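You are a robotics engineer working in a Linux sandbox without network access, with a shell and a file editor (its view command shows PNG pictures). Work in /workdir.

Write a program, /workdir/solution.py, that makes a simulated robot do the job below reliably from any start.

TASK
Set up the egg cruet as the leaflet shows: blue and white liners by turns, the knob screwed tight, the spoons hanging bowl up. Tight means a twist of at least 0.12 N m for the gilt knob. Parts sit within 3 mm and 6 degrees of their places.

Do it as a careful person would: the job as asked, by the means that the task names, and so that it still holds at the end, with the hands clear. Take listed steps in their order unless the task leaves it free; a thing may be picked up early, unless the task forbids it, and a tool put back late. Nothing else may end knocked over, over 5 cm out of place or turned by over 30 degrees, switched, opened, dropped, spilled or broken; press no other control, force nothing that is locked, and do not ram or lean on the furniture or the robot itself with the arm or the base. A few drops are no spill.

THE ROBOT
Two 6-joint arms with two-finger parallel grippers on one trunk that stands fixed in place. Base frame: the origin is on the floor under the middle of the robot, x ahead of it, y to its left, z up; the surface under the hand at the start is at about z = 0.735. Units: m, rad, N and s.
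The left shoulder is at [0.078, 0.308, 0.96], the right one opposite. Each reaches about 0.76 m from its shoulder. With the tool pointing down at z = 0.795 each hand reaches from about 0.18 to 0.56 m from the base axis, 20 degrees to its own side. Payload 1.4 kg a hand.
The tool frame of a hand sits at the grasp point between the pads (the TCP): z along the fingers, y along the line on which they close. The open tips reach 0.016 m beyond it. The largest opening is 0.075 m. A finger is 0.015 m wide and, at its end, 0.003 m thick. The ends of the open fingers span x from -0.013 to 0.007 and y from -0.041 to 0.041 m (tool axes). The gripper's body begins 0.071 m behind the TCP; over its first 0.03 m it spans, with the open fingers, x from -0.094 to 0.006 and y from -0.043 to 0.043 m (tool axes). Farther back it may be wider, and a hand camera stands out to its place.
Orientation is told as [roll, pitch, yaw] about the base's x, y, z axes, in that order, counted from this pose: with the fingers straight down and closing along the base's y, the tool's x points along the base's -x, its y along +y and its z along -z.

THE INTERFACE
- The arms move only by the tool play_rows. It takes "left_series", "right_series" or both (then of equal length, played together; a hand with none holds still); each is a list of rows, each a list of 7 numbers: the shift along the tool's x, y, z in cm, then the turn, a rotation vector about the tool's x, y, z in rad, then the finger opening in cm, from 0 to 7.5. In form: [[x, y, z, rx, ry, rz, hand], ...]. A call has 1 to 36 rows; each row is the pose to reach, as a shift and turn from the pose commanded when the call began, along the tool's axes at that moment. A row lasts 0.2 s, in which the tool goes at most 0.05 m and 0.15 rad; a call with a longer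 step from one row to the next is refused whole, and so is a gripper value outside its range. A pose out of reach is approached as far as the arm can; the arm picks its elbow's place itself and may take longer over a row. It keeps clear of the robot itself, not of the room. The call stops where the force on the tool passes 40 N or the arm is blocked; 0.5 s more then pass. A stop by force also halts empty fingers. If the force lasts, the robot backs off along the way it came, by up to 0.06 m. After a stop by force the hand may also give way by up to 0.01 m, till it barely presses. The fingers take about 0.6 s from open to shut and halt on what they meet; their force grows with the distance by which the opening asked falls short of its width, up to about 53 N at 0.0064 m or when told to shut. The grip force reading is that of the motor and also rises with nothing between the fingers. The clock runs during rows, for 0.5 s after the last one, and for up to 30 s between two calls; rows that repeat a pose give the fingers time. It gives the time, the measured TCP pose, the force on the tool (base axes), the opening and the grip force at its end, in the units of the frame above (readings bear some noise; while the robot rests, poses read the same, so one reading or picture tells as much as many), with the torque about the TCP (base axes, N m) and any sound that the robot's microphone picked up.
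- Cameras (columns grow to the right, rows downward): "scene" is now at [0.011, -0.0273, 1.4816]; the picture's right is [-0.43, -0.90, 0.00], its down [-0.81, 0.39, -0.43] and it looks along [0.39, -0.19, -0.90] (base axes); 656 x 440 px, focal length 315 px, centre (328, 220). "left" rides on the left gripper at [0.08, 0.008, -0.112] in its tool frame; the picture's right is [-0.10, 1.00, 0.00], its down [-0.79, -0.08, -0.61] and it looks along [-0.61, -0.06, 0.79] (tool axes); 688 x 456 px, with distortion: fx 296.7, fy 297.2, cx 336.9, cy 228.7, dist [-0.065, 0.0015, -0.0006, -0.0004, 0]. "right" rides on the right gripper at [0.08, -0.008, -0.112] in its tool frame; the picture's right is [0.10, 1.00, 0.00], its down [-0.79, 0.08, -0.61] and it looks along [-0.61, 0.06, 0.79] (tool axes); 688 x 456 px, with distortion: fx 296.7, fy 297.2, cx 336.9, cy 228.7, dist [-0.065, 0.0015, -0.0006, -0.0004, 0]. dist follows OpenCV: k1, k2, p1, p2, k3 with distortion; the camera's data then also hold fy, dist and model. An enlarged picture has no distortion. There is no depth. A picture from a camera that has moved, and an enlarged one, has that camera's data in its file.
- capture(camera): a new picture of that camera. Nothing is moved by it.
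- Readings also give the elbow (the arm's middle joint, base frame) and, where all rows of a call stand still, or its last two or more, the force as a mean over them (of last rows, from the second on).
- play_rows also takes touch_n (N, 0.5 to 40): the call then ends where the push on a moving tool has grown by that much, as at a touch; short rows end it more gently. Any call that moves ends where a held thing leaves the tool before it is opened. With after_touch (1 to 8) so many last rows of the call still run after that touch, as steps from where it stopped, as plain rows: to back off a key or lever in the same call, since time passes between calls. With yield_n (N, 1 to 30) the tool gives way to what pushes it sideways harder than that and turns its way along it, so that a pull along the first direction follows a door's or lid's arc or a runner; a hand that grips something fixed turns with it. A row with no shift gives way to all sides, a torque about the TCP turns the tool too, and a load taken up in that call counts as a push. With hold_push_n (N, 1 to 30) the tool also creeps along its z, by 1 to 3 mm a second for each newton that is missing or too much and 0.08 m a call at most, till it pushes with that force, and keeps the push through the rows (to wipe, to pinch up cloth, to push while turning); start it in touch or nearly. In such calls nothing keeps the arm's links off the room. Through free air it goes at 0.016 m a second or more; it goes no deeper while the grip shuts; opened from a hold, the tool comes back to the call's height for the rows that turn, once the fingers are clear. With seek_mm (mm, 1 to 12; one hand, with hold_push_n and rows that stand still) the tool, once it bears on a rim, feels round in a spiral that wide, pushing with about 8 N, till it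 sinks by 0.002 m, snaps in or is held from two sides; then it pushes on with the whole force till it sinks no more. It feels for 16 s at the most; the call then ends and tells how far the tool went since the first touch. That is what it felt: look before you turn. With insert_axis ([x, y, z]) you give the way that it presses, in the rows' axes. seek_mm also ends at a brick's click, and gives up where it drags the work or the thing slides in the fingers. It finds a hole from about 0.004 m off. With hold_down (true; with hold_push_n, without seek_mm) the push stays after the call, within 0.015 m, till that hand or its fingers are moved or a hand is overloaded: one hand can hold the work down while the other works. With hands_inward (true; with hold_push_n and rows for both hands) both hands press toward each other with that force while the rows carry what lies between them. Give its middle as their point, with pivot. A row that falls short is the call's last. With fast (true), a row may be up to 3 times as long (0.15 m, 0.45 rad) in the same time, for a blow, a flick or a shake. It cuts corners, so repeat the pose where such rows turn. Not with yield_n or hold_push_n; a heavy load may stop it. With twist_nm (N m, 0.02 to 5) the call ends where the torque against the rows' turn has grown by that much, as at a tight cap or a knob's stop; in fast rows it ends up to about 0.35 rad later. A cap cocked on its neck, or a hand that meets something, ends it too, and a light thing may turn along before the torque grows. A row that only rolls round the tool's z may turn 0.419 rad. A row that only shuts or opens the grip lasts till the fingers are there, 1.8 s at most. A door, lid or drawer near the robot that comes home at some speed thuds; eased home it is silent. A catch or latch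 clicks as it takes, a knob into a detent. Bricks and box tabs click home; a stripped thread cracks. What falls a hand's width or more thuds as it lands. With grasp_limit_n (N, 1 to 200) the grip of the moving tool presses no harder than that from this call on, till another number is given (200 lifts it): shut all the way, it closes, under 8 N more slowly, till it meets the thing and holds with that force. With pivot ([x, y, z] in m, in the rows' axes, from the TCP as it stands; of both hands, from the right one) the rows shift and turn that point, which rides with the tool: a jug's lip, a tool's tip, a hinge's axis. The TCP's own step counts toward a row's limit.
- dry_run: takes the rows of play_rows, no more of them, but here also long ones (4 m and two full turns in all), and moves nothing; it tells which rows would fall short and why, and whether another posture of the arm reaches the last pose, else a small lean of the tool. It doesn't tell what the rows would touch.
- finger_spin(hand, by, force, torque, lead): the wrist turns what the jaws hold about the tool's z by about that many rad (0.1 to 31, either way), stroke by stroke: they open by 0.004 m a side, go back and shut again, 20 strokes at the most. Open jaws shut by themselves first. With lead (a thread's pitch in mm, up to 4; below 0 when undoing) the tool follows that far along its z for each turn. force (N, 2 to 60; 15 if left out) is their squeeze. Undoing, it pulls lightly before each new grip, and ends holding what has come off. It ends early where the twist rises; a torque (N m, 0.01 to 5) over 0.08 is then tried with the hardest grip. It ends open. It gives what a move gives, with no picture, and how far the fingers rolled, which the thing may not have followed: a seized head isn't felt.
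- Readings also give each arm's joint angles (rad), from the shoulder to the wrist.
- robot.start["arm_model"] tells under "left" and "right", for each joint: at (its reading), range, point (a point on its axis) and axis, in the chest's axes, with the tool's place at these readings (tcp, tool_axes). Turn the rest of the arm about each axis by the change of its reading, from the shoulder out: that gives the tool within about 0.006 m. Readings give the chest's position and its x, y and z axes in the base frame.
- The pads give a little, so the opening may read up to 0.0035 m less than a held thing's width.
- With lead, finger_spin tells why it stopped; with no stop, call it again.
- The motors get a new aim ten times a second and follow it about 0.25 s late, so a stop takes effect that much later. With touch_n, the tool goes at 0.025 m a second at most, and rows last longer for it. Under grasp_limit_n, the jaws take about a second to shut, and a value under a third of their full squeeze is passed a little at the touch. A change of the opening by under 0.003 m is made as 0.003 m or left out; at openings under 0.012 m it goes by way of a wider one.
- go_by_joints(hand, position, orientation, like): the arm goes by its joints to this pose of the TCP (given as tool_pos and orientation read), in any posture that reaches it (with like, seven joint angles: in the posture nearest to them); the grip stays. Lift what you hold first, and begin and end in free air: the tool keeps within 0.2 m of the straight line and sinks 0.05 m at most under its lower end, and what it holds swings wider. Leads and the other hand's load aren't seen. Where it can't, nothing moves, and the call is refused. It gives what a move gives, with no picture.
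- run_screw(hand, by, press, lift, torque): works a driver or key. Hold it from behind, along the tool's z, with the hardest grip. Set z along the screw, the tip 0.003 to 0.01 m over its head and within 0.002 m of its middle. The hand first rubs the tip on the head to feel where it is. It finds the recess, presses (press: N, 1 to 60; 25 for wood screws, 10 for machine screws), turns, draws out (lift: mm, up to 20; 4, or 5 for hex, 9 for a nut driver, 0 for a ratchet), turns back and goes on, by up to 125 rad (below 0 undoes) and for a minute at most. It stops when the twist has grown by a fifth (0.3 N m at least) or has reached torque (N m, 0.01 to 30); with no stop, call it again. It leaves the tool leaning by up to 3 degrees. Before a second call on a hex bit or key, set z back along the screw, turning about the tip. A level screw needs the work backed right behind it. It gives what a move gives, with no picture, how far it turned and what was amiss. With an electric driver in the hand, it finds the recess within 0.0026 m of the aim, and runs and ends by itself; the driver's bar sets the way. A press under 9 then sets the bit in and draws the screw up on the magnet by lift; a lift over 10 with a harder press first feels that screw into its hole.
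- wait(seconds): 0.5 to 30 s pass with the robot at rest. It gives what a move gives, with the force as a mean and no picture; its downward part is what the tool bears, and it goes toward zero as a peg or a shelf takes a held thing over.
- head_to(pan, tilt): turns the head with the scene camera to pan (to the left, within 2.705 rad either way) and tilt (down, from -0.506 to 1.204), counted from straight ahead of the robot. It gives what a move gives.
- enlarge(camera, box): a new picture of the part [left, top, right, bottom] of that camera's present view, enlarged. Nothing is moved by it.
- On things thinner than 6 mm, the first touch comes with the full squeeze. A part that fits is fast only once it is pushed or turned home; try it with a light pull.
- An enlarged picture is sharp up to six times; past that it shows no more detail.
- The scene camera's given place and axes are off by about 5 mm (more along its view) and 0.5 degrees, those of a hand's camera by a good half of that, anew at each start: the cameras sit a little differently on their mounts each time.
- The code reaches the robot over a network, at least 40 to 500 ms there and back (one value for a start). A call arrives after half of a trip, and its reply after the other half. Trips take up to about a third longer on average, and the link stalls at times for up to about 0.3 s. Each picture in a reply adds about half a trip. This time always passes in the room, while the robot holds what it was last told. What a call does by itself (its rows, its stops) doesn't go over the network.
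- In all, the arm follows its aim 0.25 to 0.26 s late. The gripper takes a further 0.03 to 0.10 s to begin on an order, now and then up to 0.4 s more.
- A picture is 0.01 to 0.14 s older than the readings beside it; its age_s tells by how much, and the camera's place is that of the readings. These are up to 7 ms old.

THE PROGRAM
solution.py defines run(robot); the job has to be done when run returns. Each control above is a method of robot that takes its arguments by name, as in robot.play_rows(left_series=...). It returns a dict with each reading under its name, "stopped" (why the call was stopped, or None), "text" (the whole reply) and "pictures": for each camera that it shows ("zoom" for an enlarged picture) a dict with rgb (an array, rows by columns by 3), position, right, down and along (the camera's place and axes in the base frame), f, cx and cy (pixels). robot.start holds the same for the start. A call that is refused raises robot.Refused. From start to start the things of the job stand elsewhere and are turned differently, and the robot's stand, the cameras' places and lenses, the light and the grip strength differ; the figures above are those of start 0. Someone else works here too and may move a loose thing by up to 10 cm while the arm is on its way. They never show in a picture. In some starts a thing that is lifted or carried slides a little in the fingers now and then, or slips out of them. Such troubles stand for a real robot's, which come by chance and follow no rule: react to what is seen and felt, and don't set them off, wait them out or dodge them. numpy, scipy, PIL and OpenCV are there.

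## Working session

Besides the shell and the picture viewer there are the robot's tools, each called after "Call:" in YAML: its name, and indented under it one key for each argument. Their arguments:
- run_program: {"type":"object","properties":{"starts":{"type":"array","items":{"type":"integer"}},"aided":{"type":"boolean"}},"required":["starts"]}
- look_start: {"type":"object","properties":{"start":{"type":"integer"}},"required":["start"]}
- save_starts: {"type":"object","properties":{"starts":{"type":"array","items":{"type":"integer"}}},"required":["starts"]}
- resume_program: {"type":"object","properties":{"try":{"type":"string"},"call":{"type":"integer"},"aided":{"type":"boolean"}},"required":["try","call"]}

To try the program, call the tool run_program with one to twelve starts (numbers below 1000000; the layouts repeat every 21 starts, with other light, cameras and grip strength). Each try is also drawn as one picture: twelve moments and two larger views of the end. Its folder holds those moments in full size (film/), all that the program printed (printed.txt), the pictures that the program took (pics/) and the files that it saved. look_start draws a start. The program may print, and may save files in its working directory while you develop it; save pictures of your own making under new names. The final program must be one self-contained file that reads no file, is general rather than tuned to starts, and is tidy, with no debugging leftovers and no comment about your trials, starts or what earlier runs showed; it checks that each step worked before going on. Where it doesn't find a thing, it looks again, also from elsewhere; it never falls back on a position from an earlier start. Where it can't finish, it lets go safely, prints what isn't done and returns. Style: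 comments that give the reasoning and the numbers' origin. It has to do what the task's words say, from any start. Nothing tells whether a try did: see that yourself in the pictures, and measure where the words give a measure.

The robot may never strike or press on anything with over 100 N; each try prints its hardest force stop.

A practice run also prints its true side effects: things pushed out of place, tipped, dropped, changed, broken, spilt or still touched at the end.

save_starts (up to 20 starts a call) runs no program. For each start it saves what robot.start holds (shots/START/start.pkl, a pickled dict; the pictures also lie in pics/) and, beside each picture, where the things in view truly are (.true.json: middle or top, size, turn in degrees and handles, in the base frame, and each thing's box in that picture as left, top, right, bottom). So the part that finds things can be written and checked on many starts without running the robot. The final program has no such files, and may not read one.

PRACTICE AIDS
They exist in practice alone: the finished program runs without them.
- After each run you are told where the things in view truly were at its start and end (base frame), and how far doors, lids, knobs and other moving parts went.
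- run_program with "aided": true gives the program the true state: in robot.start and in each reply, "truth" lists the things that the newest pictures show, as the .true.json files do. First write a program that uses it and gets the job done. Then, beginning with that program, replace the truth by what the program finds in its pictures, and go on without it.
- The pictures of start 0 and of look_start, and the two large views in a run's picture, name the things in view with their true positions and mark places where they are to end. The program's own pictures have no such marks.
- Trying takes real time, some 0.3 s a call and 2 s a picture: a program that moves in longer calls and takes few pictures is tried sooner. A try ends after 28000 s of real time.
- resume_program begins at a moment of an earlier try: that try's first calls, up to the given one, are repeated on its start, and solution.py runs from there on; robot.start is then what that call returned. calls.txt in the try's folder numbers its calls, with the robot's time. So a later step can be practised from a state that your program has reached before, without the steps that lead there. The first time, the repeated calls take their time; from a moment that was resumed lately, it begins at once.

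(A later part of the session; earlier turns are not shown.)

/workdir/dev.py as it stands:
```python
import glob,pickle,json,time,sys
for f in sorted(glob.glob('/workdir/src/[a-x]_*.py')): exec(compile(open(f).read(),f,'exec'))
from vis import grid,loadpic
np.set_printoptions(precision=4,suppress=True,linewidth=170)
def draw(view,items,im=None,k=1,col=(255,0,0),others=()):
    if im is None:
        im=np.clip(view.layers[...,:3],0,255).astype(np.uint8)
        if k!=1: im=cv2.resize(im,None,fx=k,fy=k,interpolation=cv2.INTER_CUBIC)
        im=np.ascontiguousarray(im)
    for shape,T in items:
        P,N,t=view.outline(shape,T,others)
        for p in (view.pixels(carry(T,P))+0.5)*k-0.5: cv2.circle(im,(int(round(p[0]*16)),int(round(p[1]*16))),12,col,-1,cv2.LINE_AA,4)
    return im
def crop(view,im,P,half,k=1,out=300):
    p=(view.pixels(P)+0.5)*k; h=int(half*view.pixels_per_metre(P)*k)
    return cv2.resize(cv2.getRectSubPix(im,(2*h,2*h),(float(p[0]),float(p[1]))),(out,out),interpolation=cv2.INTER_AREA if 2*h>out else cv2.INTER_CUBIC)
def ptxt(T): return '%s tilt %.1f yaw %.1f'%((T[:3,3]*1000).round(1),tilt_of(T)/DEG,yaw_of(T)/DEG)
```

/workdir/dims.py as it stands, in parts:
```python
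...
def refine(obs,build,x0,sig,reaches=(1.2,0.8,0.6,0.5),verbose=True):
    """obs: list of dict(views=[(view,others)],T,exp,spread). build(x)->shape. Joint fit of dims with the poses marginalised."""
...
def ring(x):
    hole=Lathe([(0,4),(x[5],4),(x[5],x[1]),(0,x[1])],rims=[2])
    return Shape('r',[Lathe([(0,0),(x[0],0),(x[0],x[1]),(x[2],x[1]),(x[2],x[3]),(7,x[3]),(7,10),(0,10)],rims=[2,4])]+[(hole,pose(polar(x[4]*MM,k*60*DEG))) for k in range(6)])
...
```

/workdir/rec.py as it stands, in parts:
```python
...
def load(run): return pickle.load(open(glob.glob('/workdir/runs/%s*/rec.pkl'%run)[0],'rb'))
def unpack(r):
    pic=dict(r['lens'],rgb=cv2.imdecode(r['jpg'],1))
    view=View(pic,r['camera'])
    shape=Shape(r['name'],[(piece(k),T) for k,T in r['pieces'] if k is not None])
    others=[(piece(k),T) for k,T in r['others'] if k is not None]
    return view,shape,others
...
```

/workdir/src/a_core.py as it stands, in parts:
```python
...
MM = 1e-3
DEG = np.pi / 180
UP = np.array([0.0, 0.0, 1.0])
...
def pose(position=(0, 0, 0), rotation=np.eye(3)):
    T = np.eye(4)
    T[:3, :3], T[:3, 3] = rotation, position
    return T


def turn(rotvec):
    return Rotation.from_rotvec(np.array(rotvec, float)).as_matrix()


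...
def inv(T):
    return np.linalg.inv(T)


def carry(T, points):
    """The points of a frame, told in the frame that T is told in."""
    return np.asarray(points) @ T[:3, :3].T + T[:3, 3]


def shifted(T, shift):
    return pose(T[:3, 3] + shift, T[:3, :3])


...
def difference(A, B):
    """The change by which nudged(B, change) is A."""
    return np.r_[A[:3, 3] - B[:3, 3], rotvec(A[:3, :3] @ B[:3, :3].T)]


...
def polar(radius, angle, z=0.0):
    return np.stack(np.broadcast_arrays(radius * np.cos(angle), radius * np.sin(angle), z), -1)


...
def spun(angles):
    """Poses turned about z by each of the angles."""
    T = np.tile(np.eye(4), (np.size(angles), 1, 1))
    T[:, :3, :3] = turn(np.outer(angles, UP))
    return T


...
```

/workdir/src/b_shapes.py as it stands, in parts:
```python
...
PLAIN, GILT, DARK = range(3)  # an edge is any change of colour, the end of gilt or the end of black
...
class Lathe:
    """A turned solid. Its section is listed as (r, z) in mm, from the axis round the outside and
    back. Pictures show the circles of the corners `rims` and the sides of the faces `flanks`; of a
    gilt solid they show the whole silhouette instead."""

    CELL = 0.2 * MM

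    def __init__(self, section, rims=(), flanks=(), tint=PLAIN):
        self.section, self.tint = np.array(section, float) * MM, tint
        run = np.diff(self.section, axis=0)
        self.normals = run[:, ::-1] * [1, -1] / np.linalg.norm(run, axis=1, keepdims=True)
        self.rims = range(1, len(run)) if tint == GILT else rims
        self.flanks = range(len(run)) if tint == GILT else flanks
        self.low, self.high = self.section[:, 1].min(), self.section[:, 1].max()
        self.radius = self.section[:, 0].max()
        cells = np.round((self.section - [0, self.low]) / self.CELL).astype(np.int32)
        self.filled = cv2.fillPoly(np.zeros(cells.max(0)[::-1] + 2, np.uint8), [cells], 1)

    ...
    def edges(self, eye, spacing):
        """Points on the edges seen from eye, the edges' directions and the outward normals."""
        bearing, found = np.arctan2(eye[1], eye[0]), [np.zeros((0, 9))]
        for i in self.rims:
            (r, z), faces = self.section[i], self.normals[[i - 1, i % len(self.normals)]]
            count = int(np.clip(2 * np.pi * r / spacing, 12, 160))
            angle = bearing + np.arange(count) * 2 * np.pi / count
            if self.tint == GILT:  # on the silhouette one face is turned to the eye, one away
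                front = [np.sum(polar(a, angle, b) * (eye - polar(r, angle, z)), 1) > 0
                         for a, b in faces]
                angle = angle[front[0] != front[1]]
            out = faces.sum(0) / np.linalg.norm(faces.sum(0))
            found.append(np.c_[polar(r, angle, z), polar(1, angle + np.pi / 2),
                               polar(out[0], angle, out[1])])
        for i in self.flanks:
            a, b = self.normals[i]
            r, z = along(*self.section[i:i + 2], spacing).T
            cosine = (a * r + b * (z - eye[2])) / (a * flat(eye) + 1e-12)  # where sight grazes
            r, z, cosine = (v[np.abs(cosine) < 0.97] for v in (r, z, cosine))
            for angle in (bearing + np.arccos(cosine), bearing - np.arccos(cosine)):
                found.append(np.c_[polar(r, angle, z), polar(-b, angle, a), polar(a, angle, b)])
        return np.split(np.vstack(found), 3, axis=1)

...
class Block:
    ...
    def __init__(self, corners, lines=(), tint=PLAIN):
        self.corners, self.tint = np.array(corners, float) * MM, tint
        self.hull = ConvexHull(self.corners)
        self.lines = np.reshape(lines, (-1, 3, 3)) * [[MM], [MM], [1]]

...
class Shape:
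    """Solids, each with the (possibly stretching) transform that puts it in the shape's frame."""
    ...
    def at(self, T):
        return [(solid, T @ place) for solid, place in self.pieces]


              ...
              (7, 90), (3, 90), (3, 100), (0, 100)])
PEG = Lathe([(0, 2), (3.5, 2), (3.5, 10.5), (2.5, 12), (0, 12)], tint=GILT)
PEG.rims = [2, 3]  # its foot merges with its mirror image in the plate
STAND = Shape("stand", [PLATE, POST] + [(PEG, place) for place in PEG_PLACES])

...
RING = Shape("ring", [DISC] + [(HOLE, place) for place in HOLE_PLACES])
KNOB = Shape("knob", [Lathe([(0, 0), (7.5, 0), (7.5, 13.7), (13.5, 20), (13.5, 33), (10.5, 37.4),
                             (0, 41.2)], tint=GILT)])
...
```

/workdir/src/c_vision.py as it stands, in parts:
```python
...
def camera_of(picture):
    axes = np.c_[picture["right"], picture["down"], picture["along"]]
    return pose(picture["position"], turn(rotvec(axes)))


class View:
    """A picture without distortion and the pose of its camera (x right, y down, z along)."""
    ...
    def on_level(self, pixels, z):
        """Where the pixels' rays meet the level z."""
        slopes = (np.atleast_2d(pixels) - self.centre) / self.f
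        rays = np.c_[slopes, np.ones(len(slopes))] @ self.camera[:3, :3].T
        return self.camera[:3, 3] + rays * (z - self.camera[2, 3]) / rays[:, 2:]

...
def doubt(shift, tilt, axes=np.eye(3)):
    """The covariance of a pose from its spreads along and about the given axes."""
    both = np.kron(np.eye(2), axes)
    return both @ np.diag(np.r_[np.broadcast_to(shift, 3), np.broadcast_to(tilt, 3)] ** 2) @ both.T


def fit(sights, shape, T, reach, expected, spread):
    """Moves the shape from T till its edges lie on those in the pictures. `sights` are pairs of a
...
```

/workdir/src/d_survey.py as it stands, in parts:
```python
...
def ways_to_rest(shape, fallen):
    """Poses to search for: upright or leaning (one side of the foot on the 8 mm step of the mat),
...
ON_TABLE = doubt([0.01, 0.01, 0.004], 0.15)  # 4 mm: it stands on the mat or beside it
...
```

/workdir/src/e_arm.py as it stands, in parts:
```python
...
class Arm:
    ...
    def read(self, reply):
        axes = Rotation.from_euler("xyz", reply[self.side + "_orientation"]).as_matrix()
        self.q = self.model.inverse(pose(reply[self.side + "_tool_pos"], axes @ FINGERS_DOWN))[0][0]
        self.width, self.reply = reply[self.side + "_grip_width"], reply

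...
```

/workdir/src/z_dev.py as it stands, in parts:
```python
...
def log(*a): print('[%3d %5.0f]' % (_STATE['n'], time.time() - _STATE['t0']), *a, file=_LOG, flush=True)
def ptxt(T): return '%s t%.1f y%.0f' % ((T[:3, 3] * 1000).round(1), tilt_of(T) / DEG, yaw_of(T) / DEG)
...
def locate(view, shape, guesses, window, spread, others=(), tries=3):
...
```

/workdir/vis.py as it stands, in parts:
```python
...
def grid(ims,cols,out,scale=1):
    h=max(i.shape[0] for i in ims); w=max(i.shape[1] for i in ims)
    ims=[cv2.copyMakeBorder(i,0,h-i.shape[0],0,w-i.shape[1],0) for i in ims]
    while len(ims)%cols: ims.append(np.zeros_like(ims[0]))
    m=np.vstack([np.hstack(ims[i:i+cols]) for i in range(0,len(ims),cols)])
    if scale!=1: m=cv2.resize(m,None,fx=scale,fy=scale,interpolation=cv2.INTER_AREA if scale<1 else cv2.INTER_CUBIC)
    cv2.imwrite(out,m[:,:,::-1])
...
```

View /workdir/pics/r.png

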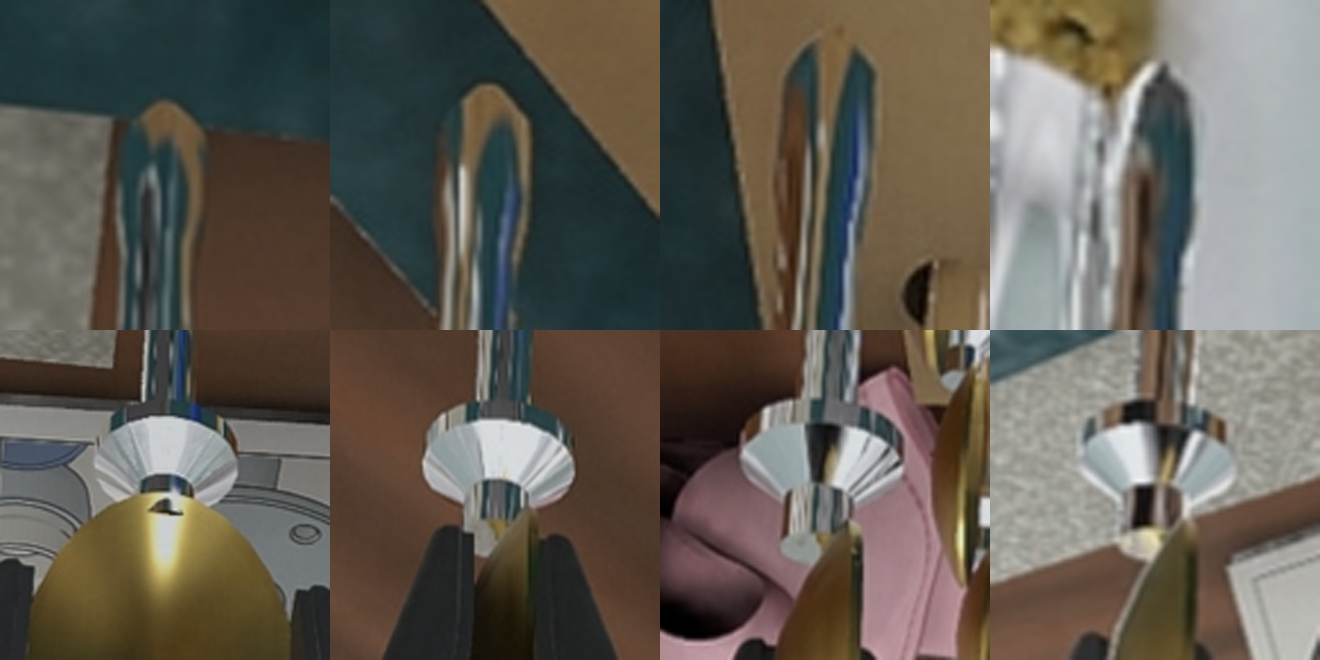

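```bash
cd /workdir && python - <<'EOF'
p='src/b_shapes.py'; s=open(p).read()
s=s.replace('''    """A turned solid. Its section is listed as (r, z) in mm, from the axis round the outside and
    back. Pictures show the circles of the corners `rims` and the sides of the faces `flanks`; of a
    gilt solid they show the whole silhouette instead."""''','''    """A turned solid. Its section is listed as (r, z) in mm, from the axis round the outside and
    back. Pictures show the circles of the corners `rims`, the sides of the faces `flanks`, and the
    corners `contours` where they are on the silhouette. Gilt solids show their whole silhouette."""''')
s=s.replace("def __init__(self, section, rims=(), flanks=(), tint=PLAIN):","def __init__(self, section, rims=(), flanks=(), contours=None, tint=PLAIN):")
s=s.replace('''        self.rims = range(1, len(run)) if tint == GILT else rims
        self.flanks = range(len(run)) if tint == GILT else flanks
''','''        self.rims, self.flanks = rims, range(len(run)) if tint == GILT else flanks
        self.contours = contours or range(1, len(run) if tint == GILT else 0)
''')
s=s.replace("        for i in self.rims:\n","        for i in (*self.rims, *self.contours):\n")
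s=s.replace("            if self.tint == GILT:  # on the silhouette","            if i in self.contours:  # on the silhouette")
s=s.replace('''PEG = Lathe([(0, 2), (3.5, 2), (3.5, 10.5), (2.5, 12), (0, 12)], tint=GILT)
PEG.rims = [2, 3]  # its foot merges with its mirror image in the plate
''','''PEG = Lathe([(0, 2), (3.5, 2), (3.5, 10.5), (2.5, 12), (0, 12)], contours=[2, 3], tint=GILT)
''')
s=s.replace("count = int(np.clip(2 * np.pi * r / spacing, 12, 160))","count = int(np.clip(2 * np.pi * r / spacing, 16, 160))")
open(p,'w').write(s)
EOF
cat > t2.py <<'EOF'
from dims import *
import rec
def lever(cov,r):
    J=np.eye(6); J[:3,3:]=np.cross(np.eye(3),r).T; return J@cov@J.T
def spoon(x):
    h=Lathe([(0,0),(x[0],x[1]),(x[2],x[3]),(x[2],x[4]),(x[5],x[6]),(x[5],x[7]),(x[8],x[7]),(x[8],x[9]),(2.3,x[9]+3.2),(2.3,81),(0,81)],rims=[7],flanks=[0,1,2,3,4,6],contours=[1,2,6])
    b=Lathe([(0,0)]+[(11*r,x[10]*(r*r)) for r in (0.35,0.65,0.85,1)]+[(11,x[10]+0.6),(0,x[10]+0.6)],tint=GILT)
    return Shape('s',[h,(b,pose([x[11]*MM,0,x[12]*MM],np.array([[0,0,-1],[0,1,0],[x[13],0,0]])))])
if __name__=='__main__':
    R=rec.load('017_start4')
    for k in (41,46,48,52,58,64):
        v,sh,ot=rec.unpack(R[k]); T=R[k]['pose']; ring=shifted(T,0.084*UP)
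        a=fit([(v,ot+RING.at(ring))],STAND,T,0.004,T,doubt(0.004,0.1)); b=locate(v,RING,ring@spun(np.arange(-10,11,2)*DEG),(0.003,)*3,doubt(0.002,[0.01,0.01,0.1]),ot)
        print(k,'stand',ptxt(a.pose),'%.2f'%a.score,'ring on it',ptxt(inv(a.pose)@b.pose),'%.2f'%b.score)
    x=[1.2,1,2.6,4,7,2.0,12,73,6,75,3.8,2.2,95.2,1.43]; sh=spoon(x); o=[]; ims=[]
    for k,yaw in ((50,0),(51,0),(53,0),(55,0),(56,0),(57,45),(59,45),(61,45),(63,15),(65,15),(67,15)):
        v,_,ot=rec.unpack(R[k]); T=R[k]['pose']@spun([yaw*DEG])[0]; piv=pose([0,0,0.095])
        gs=[T@piv@pose(rotation=turn([a*DEG*(yaw>0),a*DEG*(yaw==0),0]))@inv(piv) for a in (np.arange(-8,9,1) if k not in (50,56) else [0])]
        m=locate(v,sh,gs,(0.006,)*3,doubt(0.006,0.06),ot,tries=6); print(k,'%.2f'%m.score,difference(m.pose,T)[:3]*1000)
        o.append(dict(views=[(v,ot)],T=m.pose,exp=m.pose,spread=doubt(0.006,0.06)))
    x=refine(o,spoon,x,[.5,.5,.5,1,2,.5,2,1,0.02,0.02,1,1,1,0.1]); sh=spoon(x)
    for q in o[:2]+o[5:6]+o[8:10]:
        v=q['views'][0][0]; im=draw(v,[(sh,q['T'])],k=3,others=q['views'][0][1]); ims+=[crop(v,im,carry(q['T'],[0,0,z]),h,3,270) for z,h in ((0.006,0.011),(0.088,0.022))]
    grid(ims[0::2]+ims[1::2],5,'pics/r.png')
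EOF
python t2.py
```

```text
41 stand [ 423.1 -204.6  764.1] tilt 0.3 yaw 0.1 0.82 ring on it [-1.   0.2 85. ] tilt 0.5 yaw -5.0 0.88
46 stand [ 422.1 -205.2  764.1] tilt 0.2 yaw -0.4 0.92 ring on it [ 0.  -0.1 85.3] tilt 0.3 yaw -4.8 0.80
48 stand [ 420.6 -205.9  764.6] tilt 0.4 yaw 0.2 0.95 ring on it [-0.   0.3 85.2] tilt 0.4 yaw -4.9 0.83
52 stand [ 424.3 -204.6  764.6] tilt 0.9 yaw -0.2 0.99 ring on it [-0.1 -1.6 82.3] tilt 1.5 yaw -5.1 0.76
58 stand [ 422.7 -205.3  765.3] tilt 0.1 yaw -2.6 1.00 ring on it [ 0.1 -0.  84.5] tilt 0.3 yaw -2.9 0.73
64 stand [ 423.8 -207.6  764.6] tilt 1.5 yaw 0.4 0.90 ring on it [-3.3  2.7 85.1] tilt 1.4 yaw -5.3 0.73
50 0.58 [-3.9723 -0.3279  2.1198]
51 0.70 [-4.2165 -0.5796  1.9005]
53 0.73 [-2.9626  0.396   0.8349]
55 0.72 [-3.5482  0.4012  1.9993]
56 0.68 [-1.2411 -0.0168  2.2554]
57 0.66 [-6.3332 -7.2777  7.5682]
59 0.72 [-2.5512 -2.6011  2.7686]
61 0.69 [-0.8351 -0.5961  1.5096]
63 0.65 [ 2.0609 10.0086 -2.9969]
65 0.70 [-8.6721  7.8287  7.8699]
67 0.63 [-2.1604  2.6863  3.2002]
  score 0.680 [ 1.19  0.98  2.49  3.85  7.01  2.   12.08 73.02  6.   75.    3.8   2.26 95.3   1.43]
  score 0.678 [ 1.19  0.96  2.45  3.75  7.2   2.02 12.22 73.03  6.   75.    3.81  2.25 95.31  1.44]
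  score 0.690 [ 1.23  0.94  2.42  3.6   7.39  2.03 12.13 73.03  6.   75.    3.87  2.27 95.32  1.45]
  score 0.689 [ 1.23  0.91  2.4   3.57  7.66  2.03 12.18 73.03  6.   75.    3.89  2.25 95.32  1.45]
  sd [0.3  0.44 0.08 0.56 1.47 0.02 1.33 0.1  0.02 0.02 0.59 0.58 0.23 0.07]
```

View /workdir/pics/r.png

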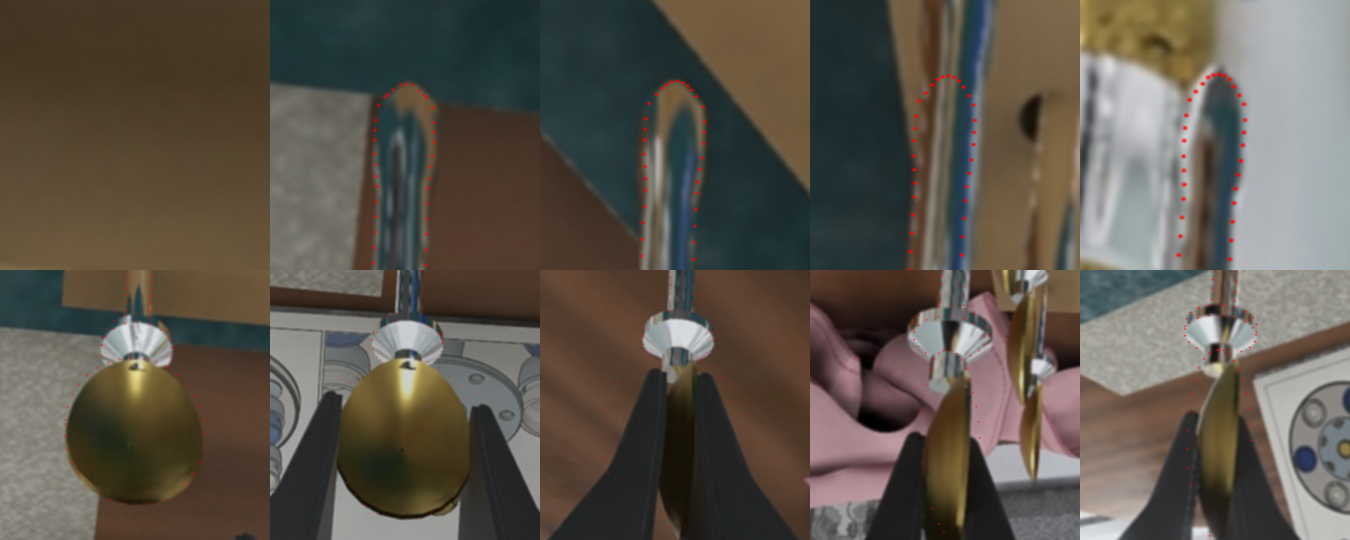

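```bash
cd /workdir && sed -n '/TAKE ring/,/SEATED/p' runs/017_start4/log.txt | cut -c1-150;  python rec.py 017_start4 35 37 38 39
```

```text
[ 49    73] TAKE ring right cost 0.20 [ 622.4 -471.2  750.4] t2.3 y0 pitch 30 -> [ 422.4 -205.3  848.8] t0.0 y-0
[ 50    75]   travel r err [-0.5 -0.3  5.3] [ 0.1 -0.3 -0.2] F [0.3, -0.7, 0.5] w 42.2 
[ 51    76]   #35 ring 0.55 [ 5.1 -5.3 -1.3] [ 0.2  2.4 -2.1]
[ 52    77]   glide r err [ 0.2  0.1 -3.5] [-0.2 -0.3  0.5] F [-4.4, 1.0, -0.1] w 42.2 
[ 53    77]   glide r err [ 0.4  0.6 -0.8] [ 0.2  0.4 -0. ] F [-0.6, 0.0, 0.7] w 42.2 
[ 54    79]   jaws w 28.2 f 38.9 F [-0.6, 0.6, 0.4]
[ 55    80]   glide r err [ -5.4   2.7 -14.4] [ 0.7  2.3 -0.3] F [7.2, -1.8, -1.7] w 28.2 
[ 56    83]   travel r err [-0.6 -0.1 -2.3] [-0.1  2.1 -0.1] F [1.0, -0.3, 0.9] w 28.2 
[ 57    84]   #36 cruet 0.78 [ 0.7 -0.   0.1] [-0.1  0.3 -0.2]
[ 57    84]   #37 ring 0.58 [ 1.1 -0.5  0.6] [0.2 1.9 0.5]
[ 58    85]   glide r err [-1.4  0.6 -3.3] [ 0.1  0.2 -0.1] F [1.4, 0.5, -1.8] w 28.2 
[ 59    86]   #38 cruet 0.78 [ 0.1 -0.3  0.5] [ 0.  0. -0.]
[ 59    86]   #39 ring 0.60 [-0.1 -0.  -0.1] [0.  0.1 0. ]
[ 60    86]   glide r err [-0.   0.   0.3] [ 0.2  0.1 -0.4] F [3.0, 2.8, -1.8] w 28.2 
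[ 61    88]   glide r err [2.1 1.4 7. ] [ 0.  -0.8  0.4] F [-1.0, -0.2, 2.6] w 28.2 
[ 62    88]   jaws w 42.2 f 0.1 F [0.0, 0.0, 1.2]
[ 63    89]   glide r err [2.8 1.9 1.7] [ 0.1 -1.4  0.4] F [0.8, -0.1, -0.8] w 42.2 
[ 63    89] SEATED 0.005543926448929537
```

View /workdir/pics/r.png

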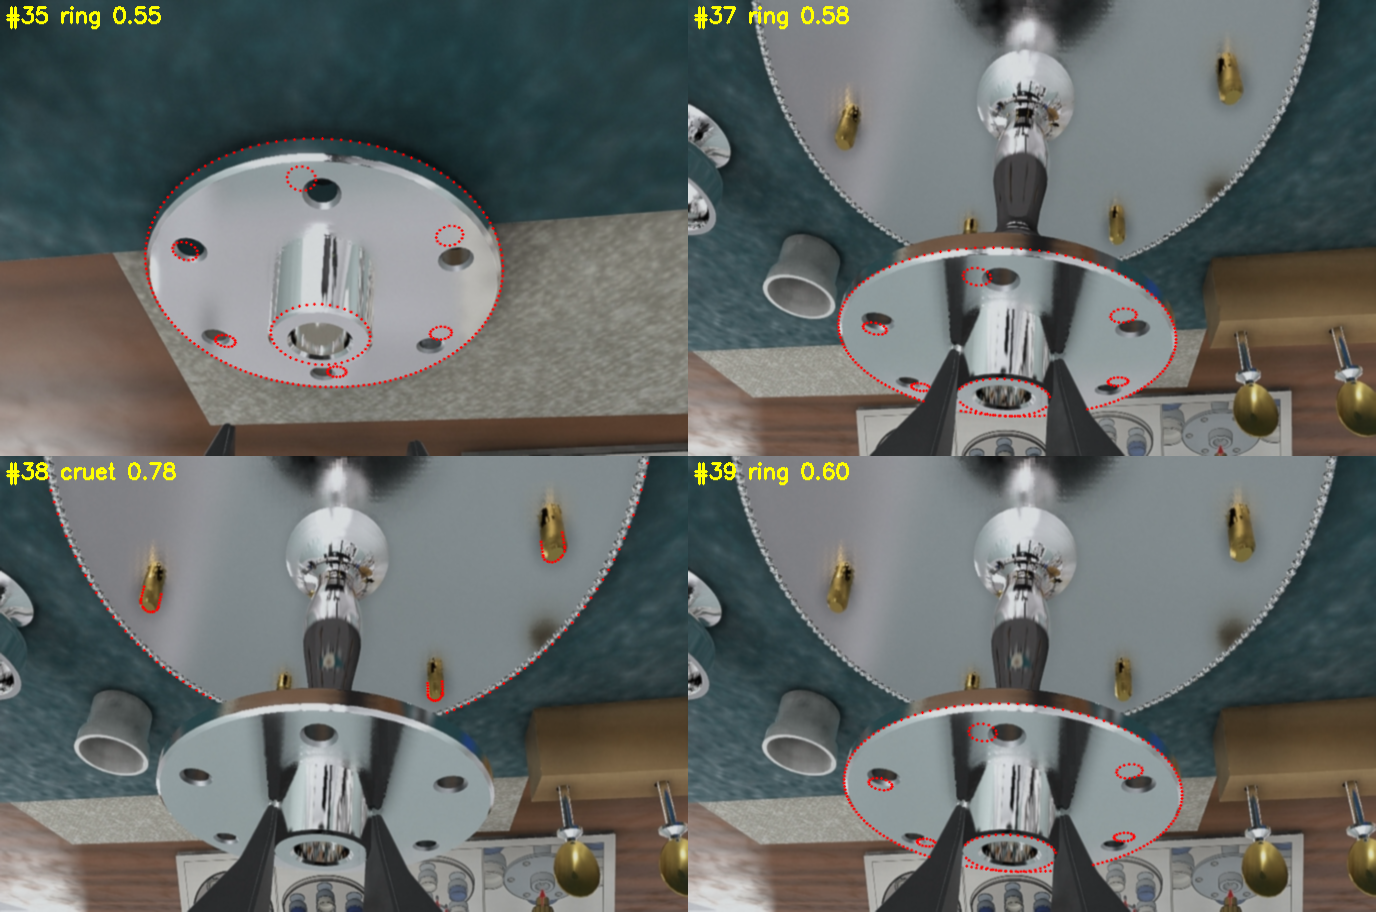

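```bash
cd /workdir && cat > t3.py <<'EOF'
from dims import *
import rec
def ring(x):
    hole=Lathe([(0,4),(x[5],4),(x[5],x[1]),(0,x[1])],rims=[2])
    return Shape('r',[Lathe([(0,0),(50,x[6]),(50,4),(x[0],x[1]),(x[2],x[1]),(x[2],x[3]),(x[7],x[3]),(x[7],10),(0,10)],rims=[1,3,5,6],flanks=[4])]+[(hole,pose(polar(x[4]*MM,k*60*DEG))) for k in range(6)])
x=[49.6,5,14,19,40,3.8,0,8.5]; sh=ring(x); o=[]
for run in ('017_start4','016_start4','016_start3'):
    for r in rec.load(run):
        if r['hand'] and r['name']=='ring':
            v,_,ot=rec.unpack(r); T=r['pose']; sp=doubt(0.005,0.06)
            m=locate(v,sh,[T],(0.008,)*3,sp,ot); m=locate(v,sh,m.pose@spun(np.arange(-30,30,3)*DEG),(0.003,)*3,sp,ot)
            print('%.2f>%.2f'%(r['score'],m.score),end=' '); o.append(dict(views=[(v,ot)],T=m.pose,exp=m.pose,spread=sp))
print()
x=refine(o,ring,x,[1,1,1,1,0.02,1,1,1]); sh=ring(x); ims=[]
for q in (o[0],o[1],o[6]):
    v=q['views'][0][0]; im=draw(v,[(sh,q['T'])],k=2,others=q['views'][0][1]); ims+=[crop(v,im,carry(q['T'],[0,0,0.008]),0.06,2,450)]
def knob(x): return Shape('k',[Lathe([(0,0),(x[0],0),(x[0],x[1]),(x[2],x[3]),(x[4],x[5]),(x[4],x[6]),(x[7],x[8]),(x[9],x[10]),(0,x[11])],tint=GILT)])
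o=[]
for r in rec.load('017_start4'):
    if r['name']=='knob' and r['score']>0.45:
        v,_,ot=rec.unpack(r); o.append(dict(views=[(v,ot)],T=r['pose'],exp=r['pose'],spread=doubt(0.003,0.04)))
for s in (0,13,16,8):
    L=pickle.load(open(f'runs/009_start{s}/log.pkl','rb')); pic=L[2]['pic']; v=View(pic,camera_of(pic)); c=v.on_level(v.size/2,0.755)[0]; c[2]=0.74
    m=locate(v,KNOB,[shifted(T,c) for T in ways_to_rest(KNOB,False)],(0.03,0.03,0),ON_TABLE); print(s,'%.2f'%m.score,ptxt(m.pose))
    if m.score>0.5: o.append(dict(views=[(v,[])],T=m.pose,exp=m.pose,spread=doubt(0.003,0.04)))
x=refine(o,knob,[7.5,13.7,11.5,17,13.5,21,32,11.5,36.5,6.5,40,41.2],[.3,1,1,1,0.05,1,1,1,1,1,1,.5]); sh=knob(x)
for q in (o[1],o[3],o[-1]):
    v=q['views'][0][0]; im=draw(v,[(sh,q['T'])],k=3,others=q['views'][0][1]); ims+=[crop(v,im,carry(q['T'],[0,0,0.02]),0.028,3,450)]
grid(ims,3,'pics/r.png')
EOF
python t3.py
```

```text
0.55>0.53 0.58>0.52 0.60>0.50 0.55>0.57 0.85>0.60 0.83>0.54 0.87>0.73 0.72>0.53 0.79>0.77 0.75>0.61 0.79>0.64 0.76>0.61 0.86>0.69 0.69>0.52 0.75>0.70 
  score 0.604 [49.72  4.99 13.99 18.85 40.01  3.74  0.05  8.51]
  score 0.622 [49.78  5.   13.97 18.82 40.01  3.67  0.03  8.5 ]
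  score 0.640 [49.81  5.   13.98 18.82 40.    3.61 -0.02  8.51]
  score 0.652 [49.84  5.01 13.98 18.83 39.99  3.56 -0.06  8.5 ]
  sd [0.02 0.53 0.02 0.53 0.02 0.02 0.53 0.04]
0 0.10 [ 381.5 -196.1  753.4] tilt 91.3 yaw 24.1
13 0.10 [455.5 -73.6 753.6] tilt 89.2 yaw 67.5
16 0.06 [ 445.  -161.4  740.1] tilt 1.8 yaw -0.0
8 0.12 [410.1 -65.  753.6] tilt 90.4 yaw 66.6
  score 0.545 [ 7.54 13.75 11.75 17.2  13.52 20.89 32.47 11.45 36.47  6.49 39.86 41.2 ]
  score 0.579 [ 7.58 13.91 11.87 17.28 13.52 20.86 32.64 11.5  36.47  6.18 39.78 41.2 ]
  score 0.596 [ 7.61 13.84 11.9  17.29 13.52 20.86 32.69 11.39 36.53  6.12 39.67 41.2 ]
  score 0.576 [ 7.63 13.77 11.89 17.3  13.53 20.88 32.74 11.31 36.62  6.15 39.65 41.2 ]
  sd [0.09 0.98 0.37 0.59 0.04 0.4  0.31 0.24 0.28 0.53 0.33 0.5 ]
```

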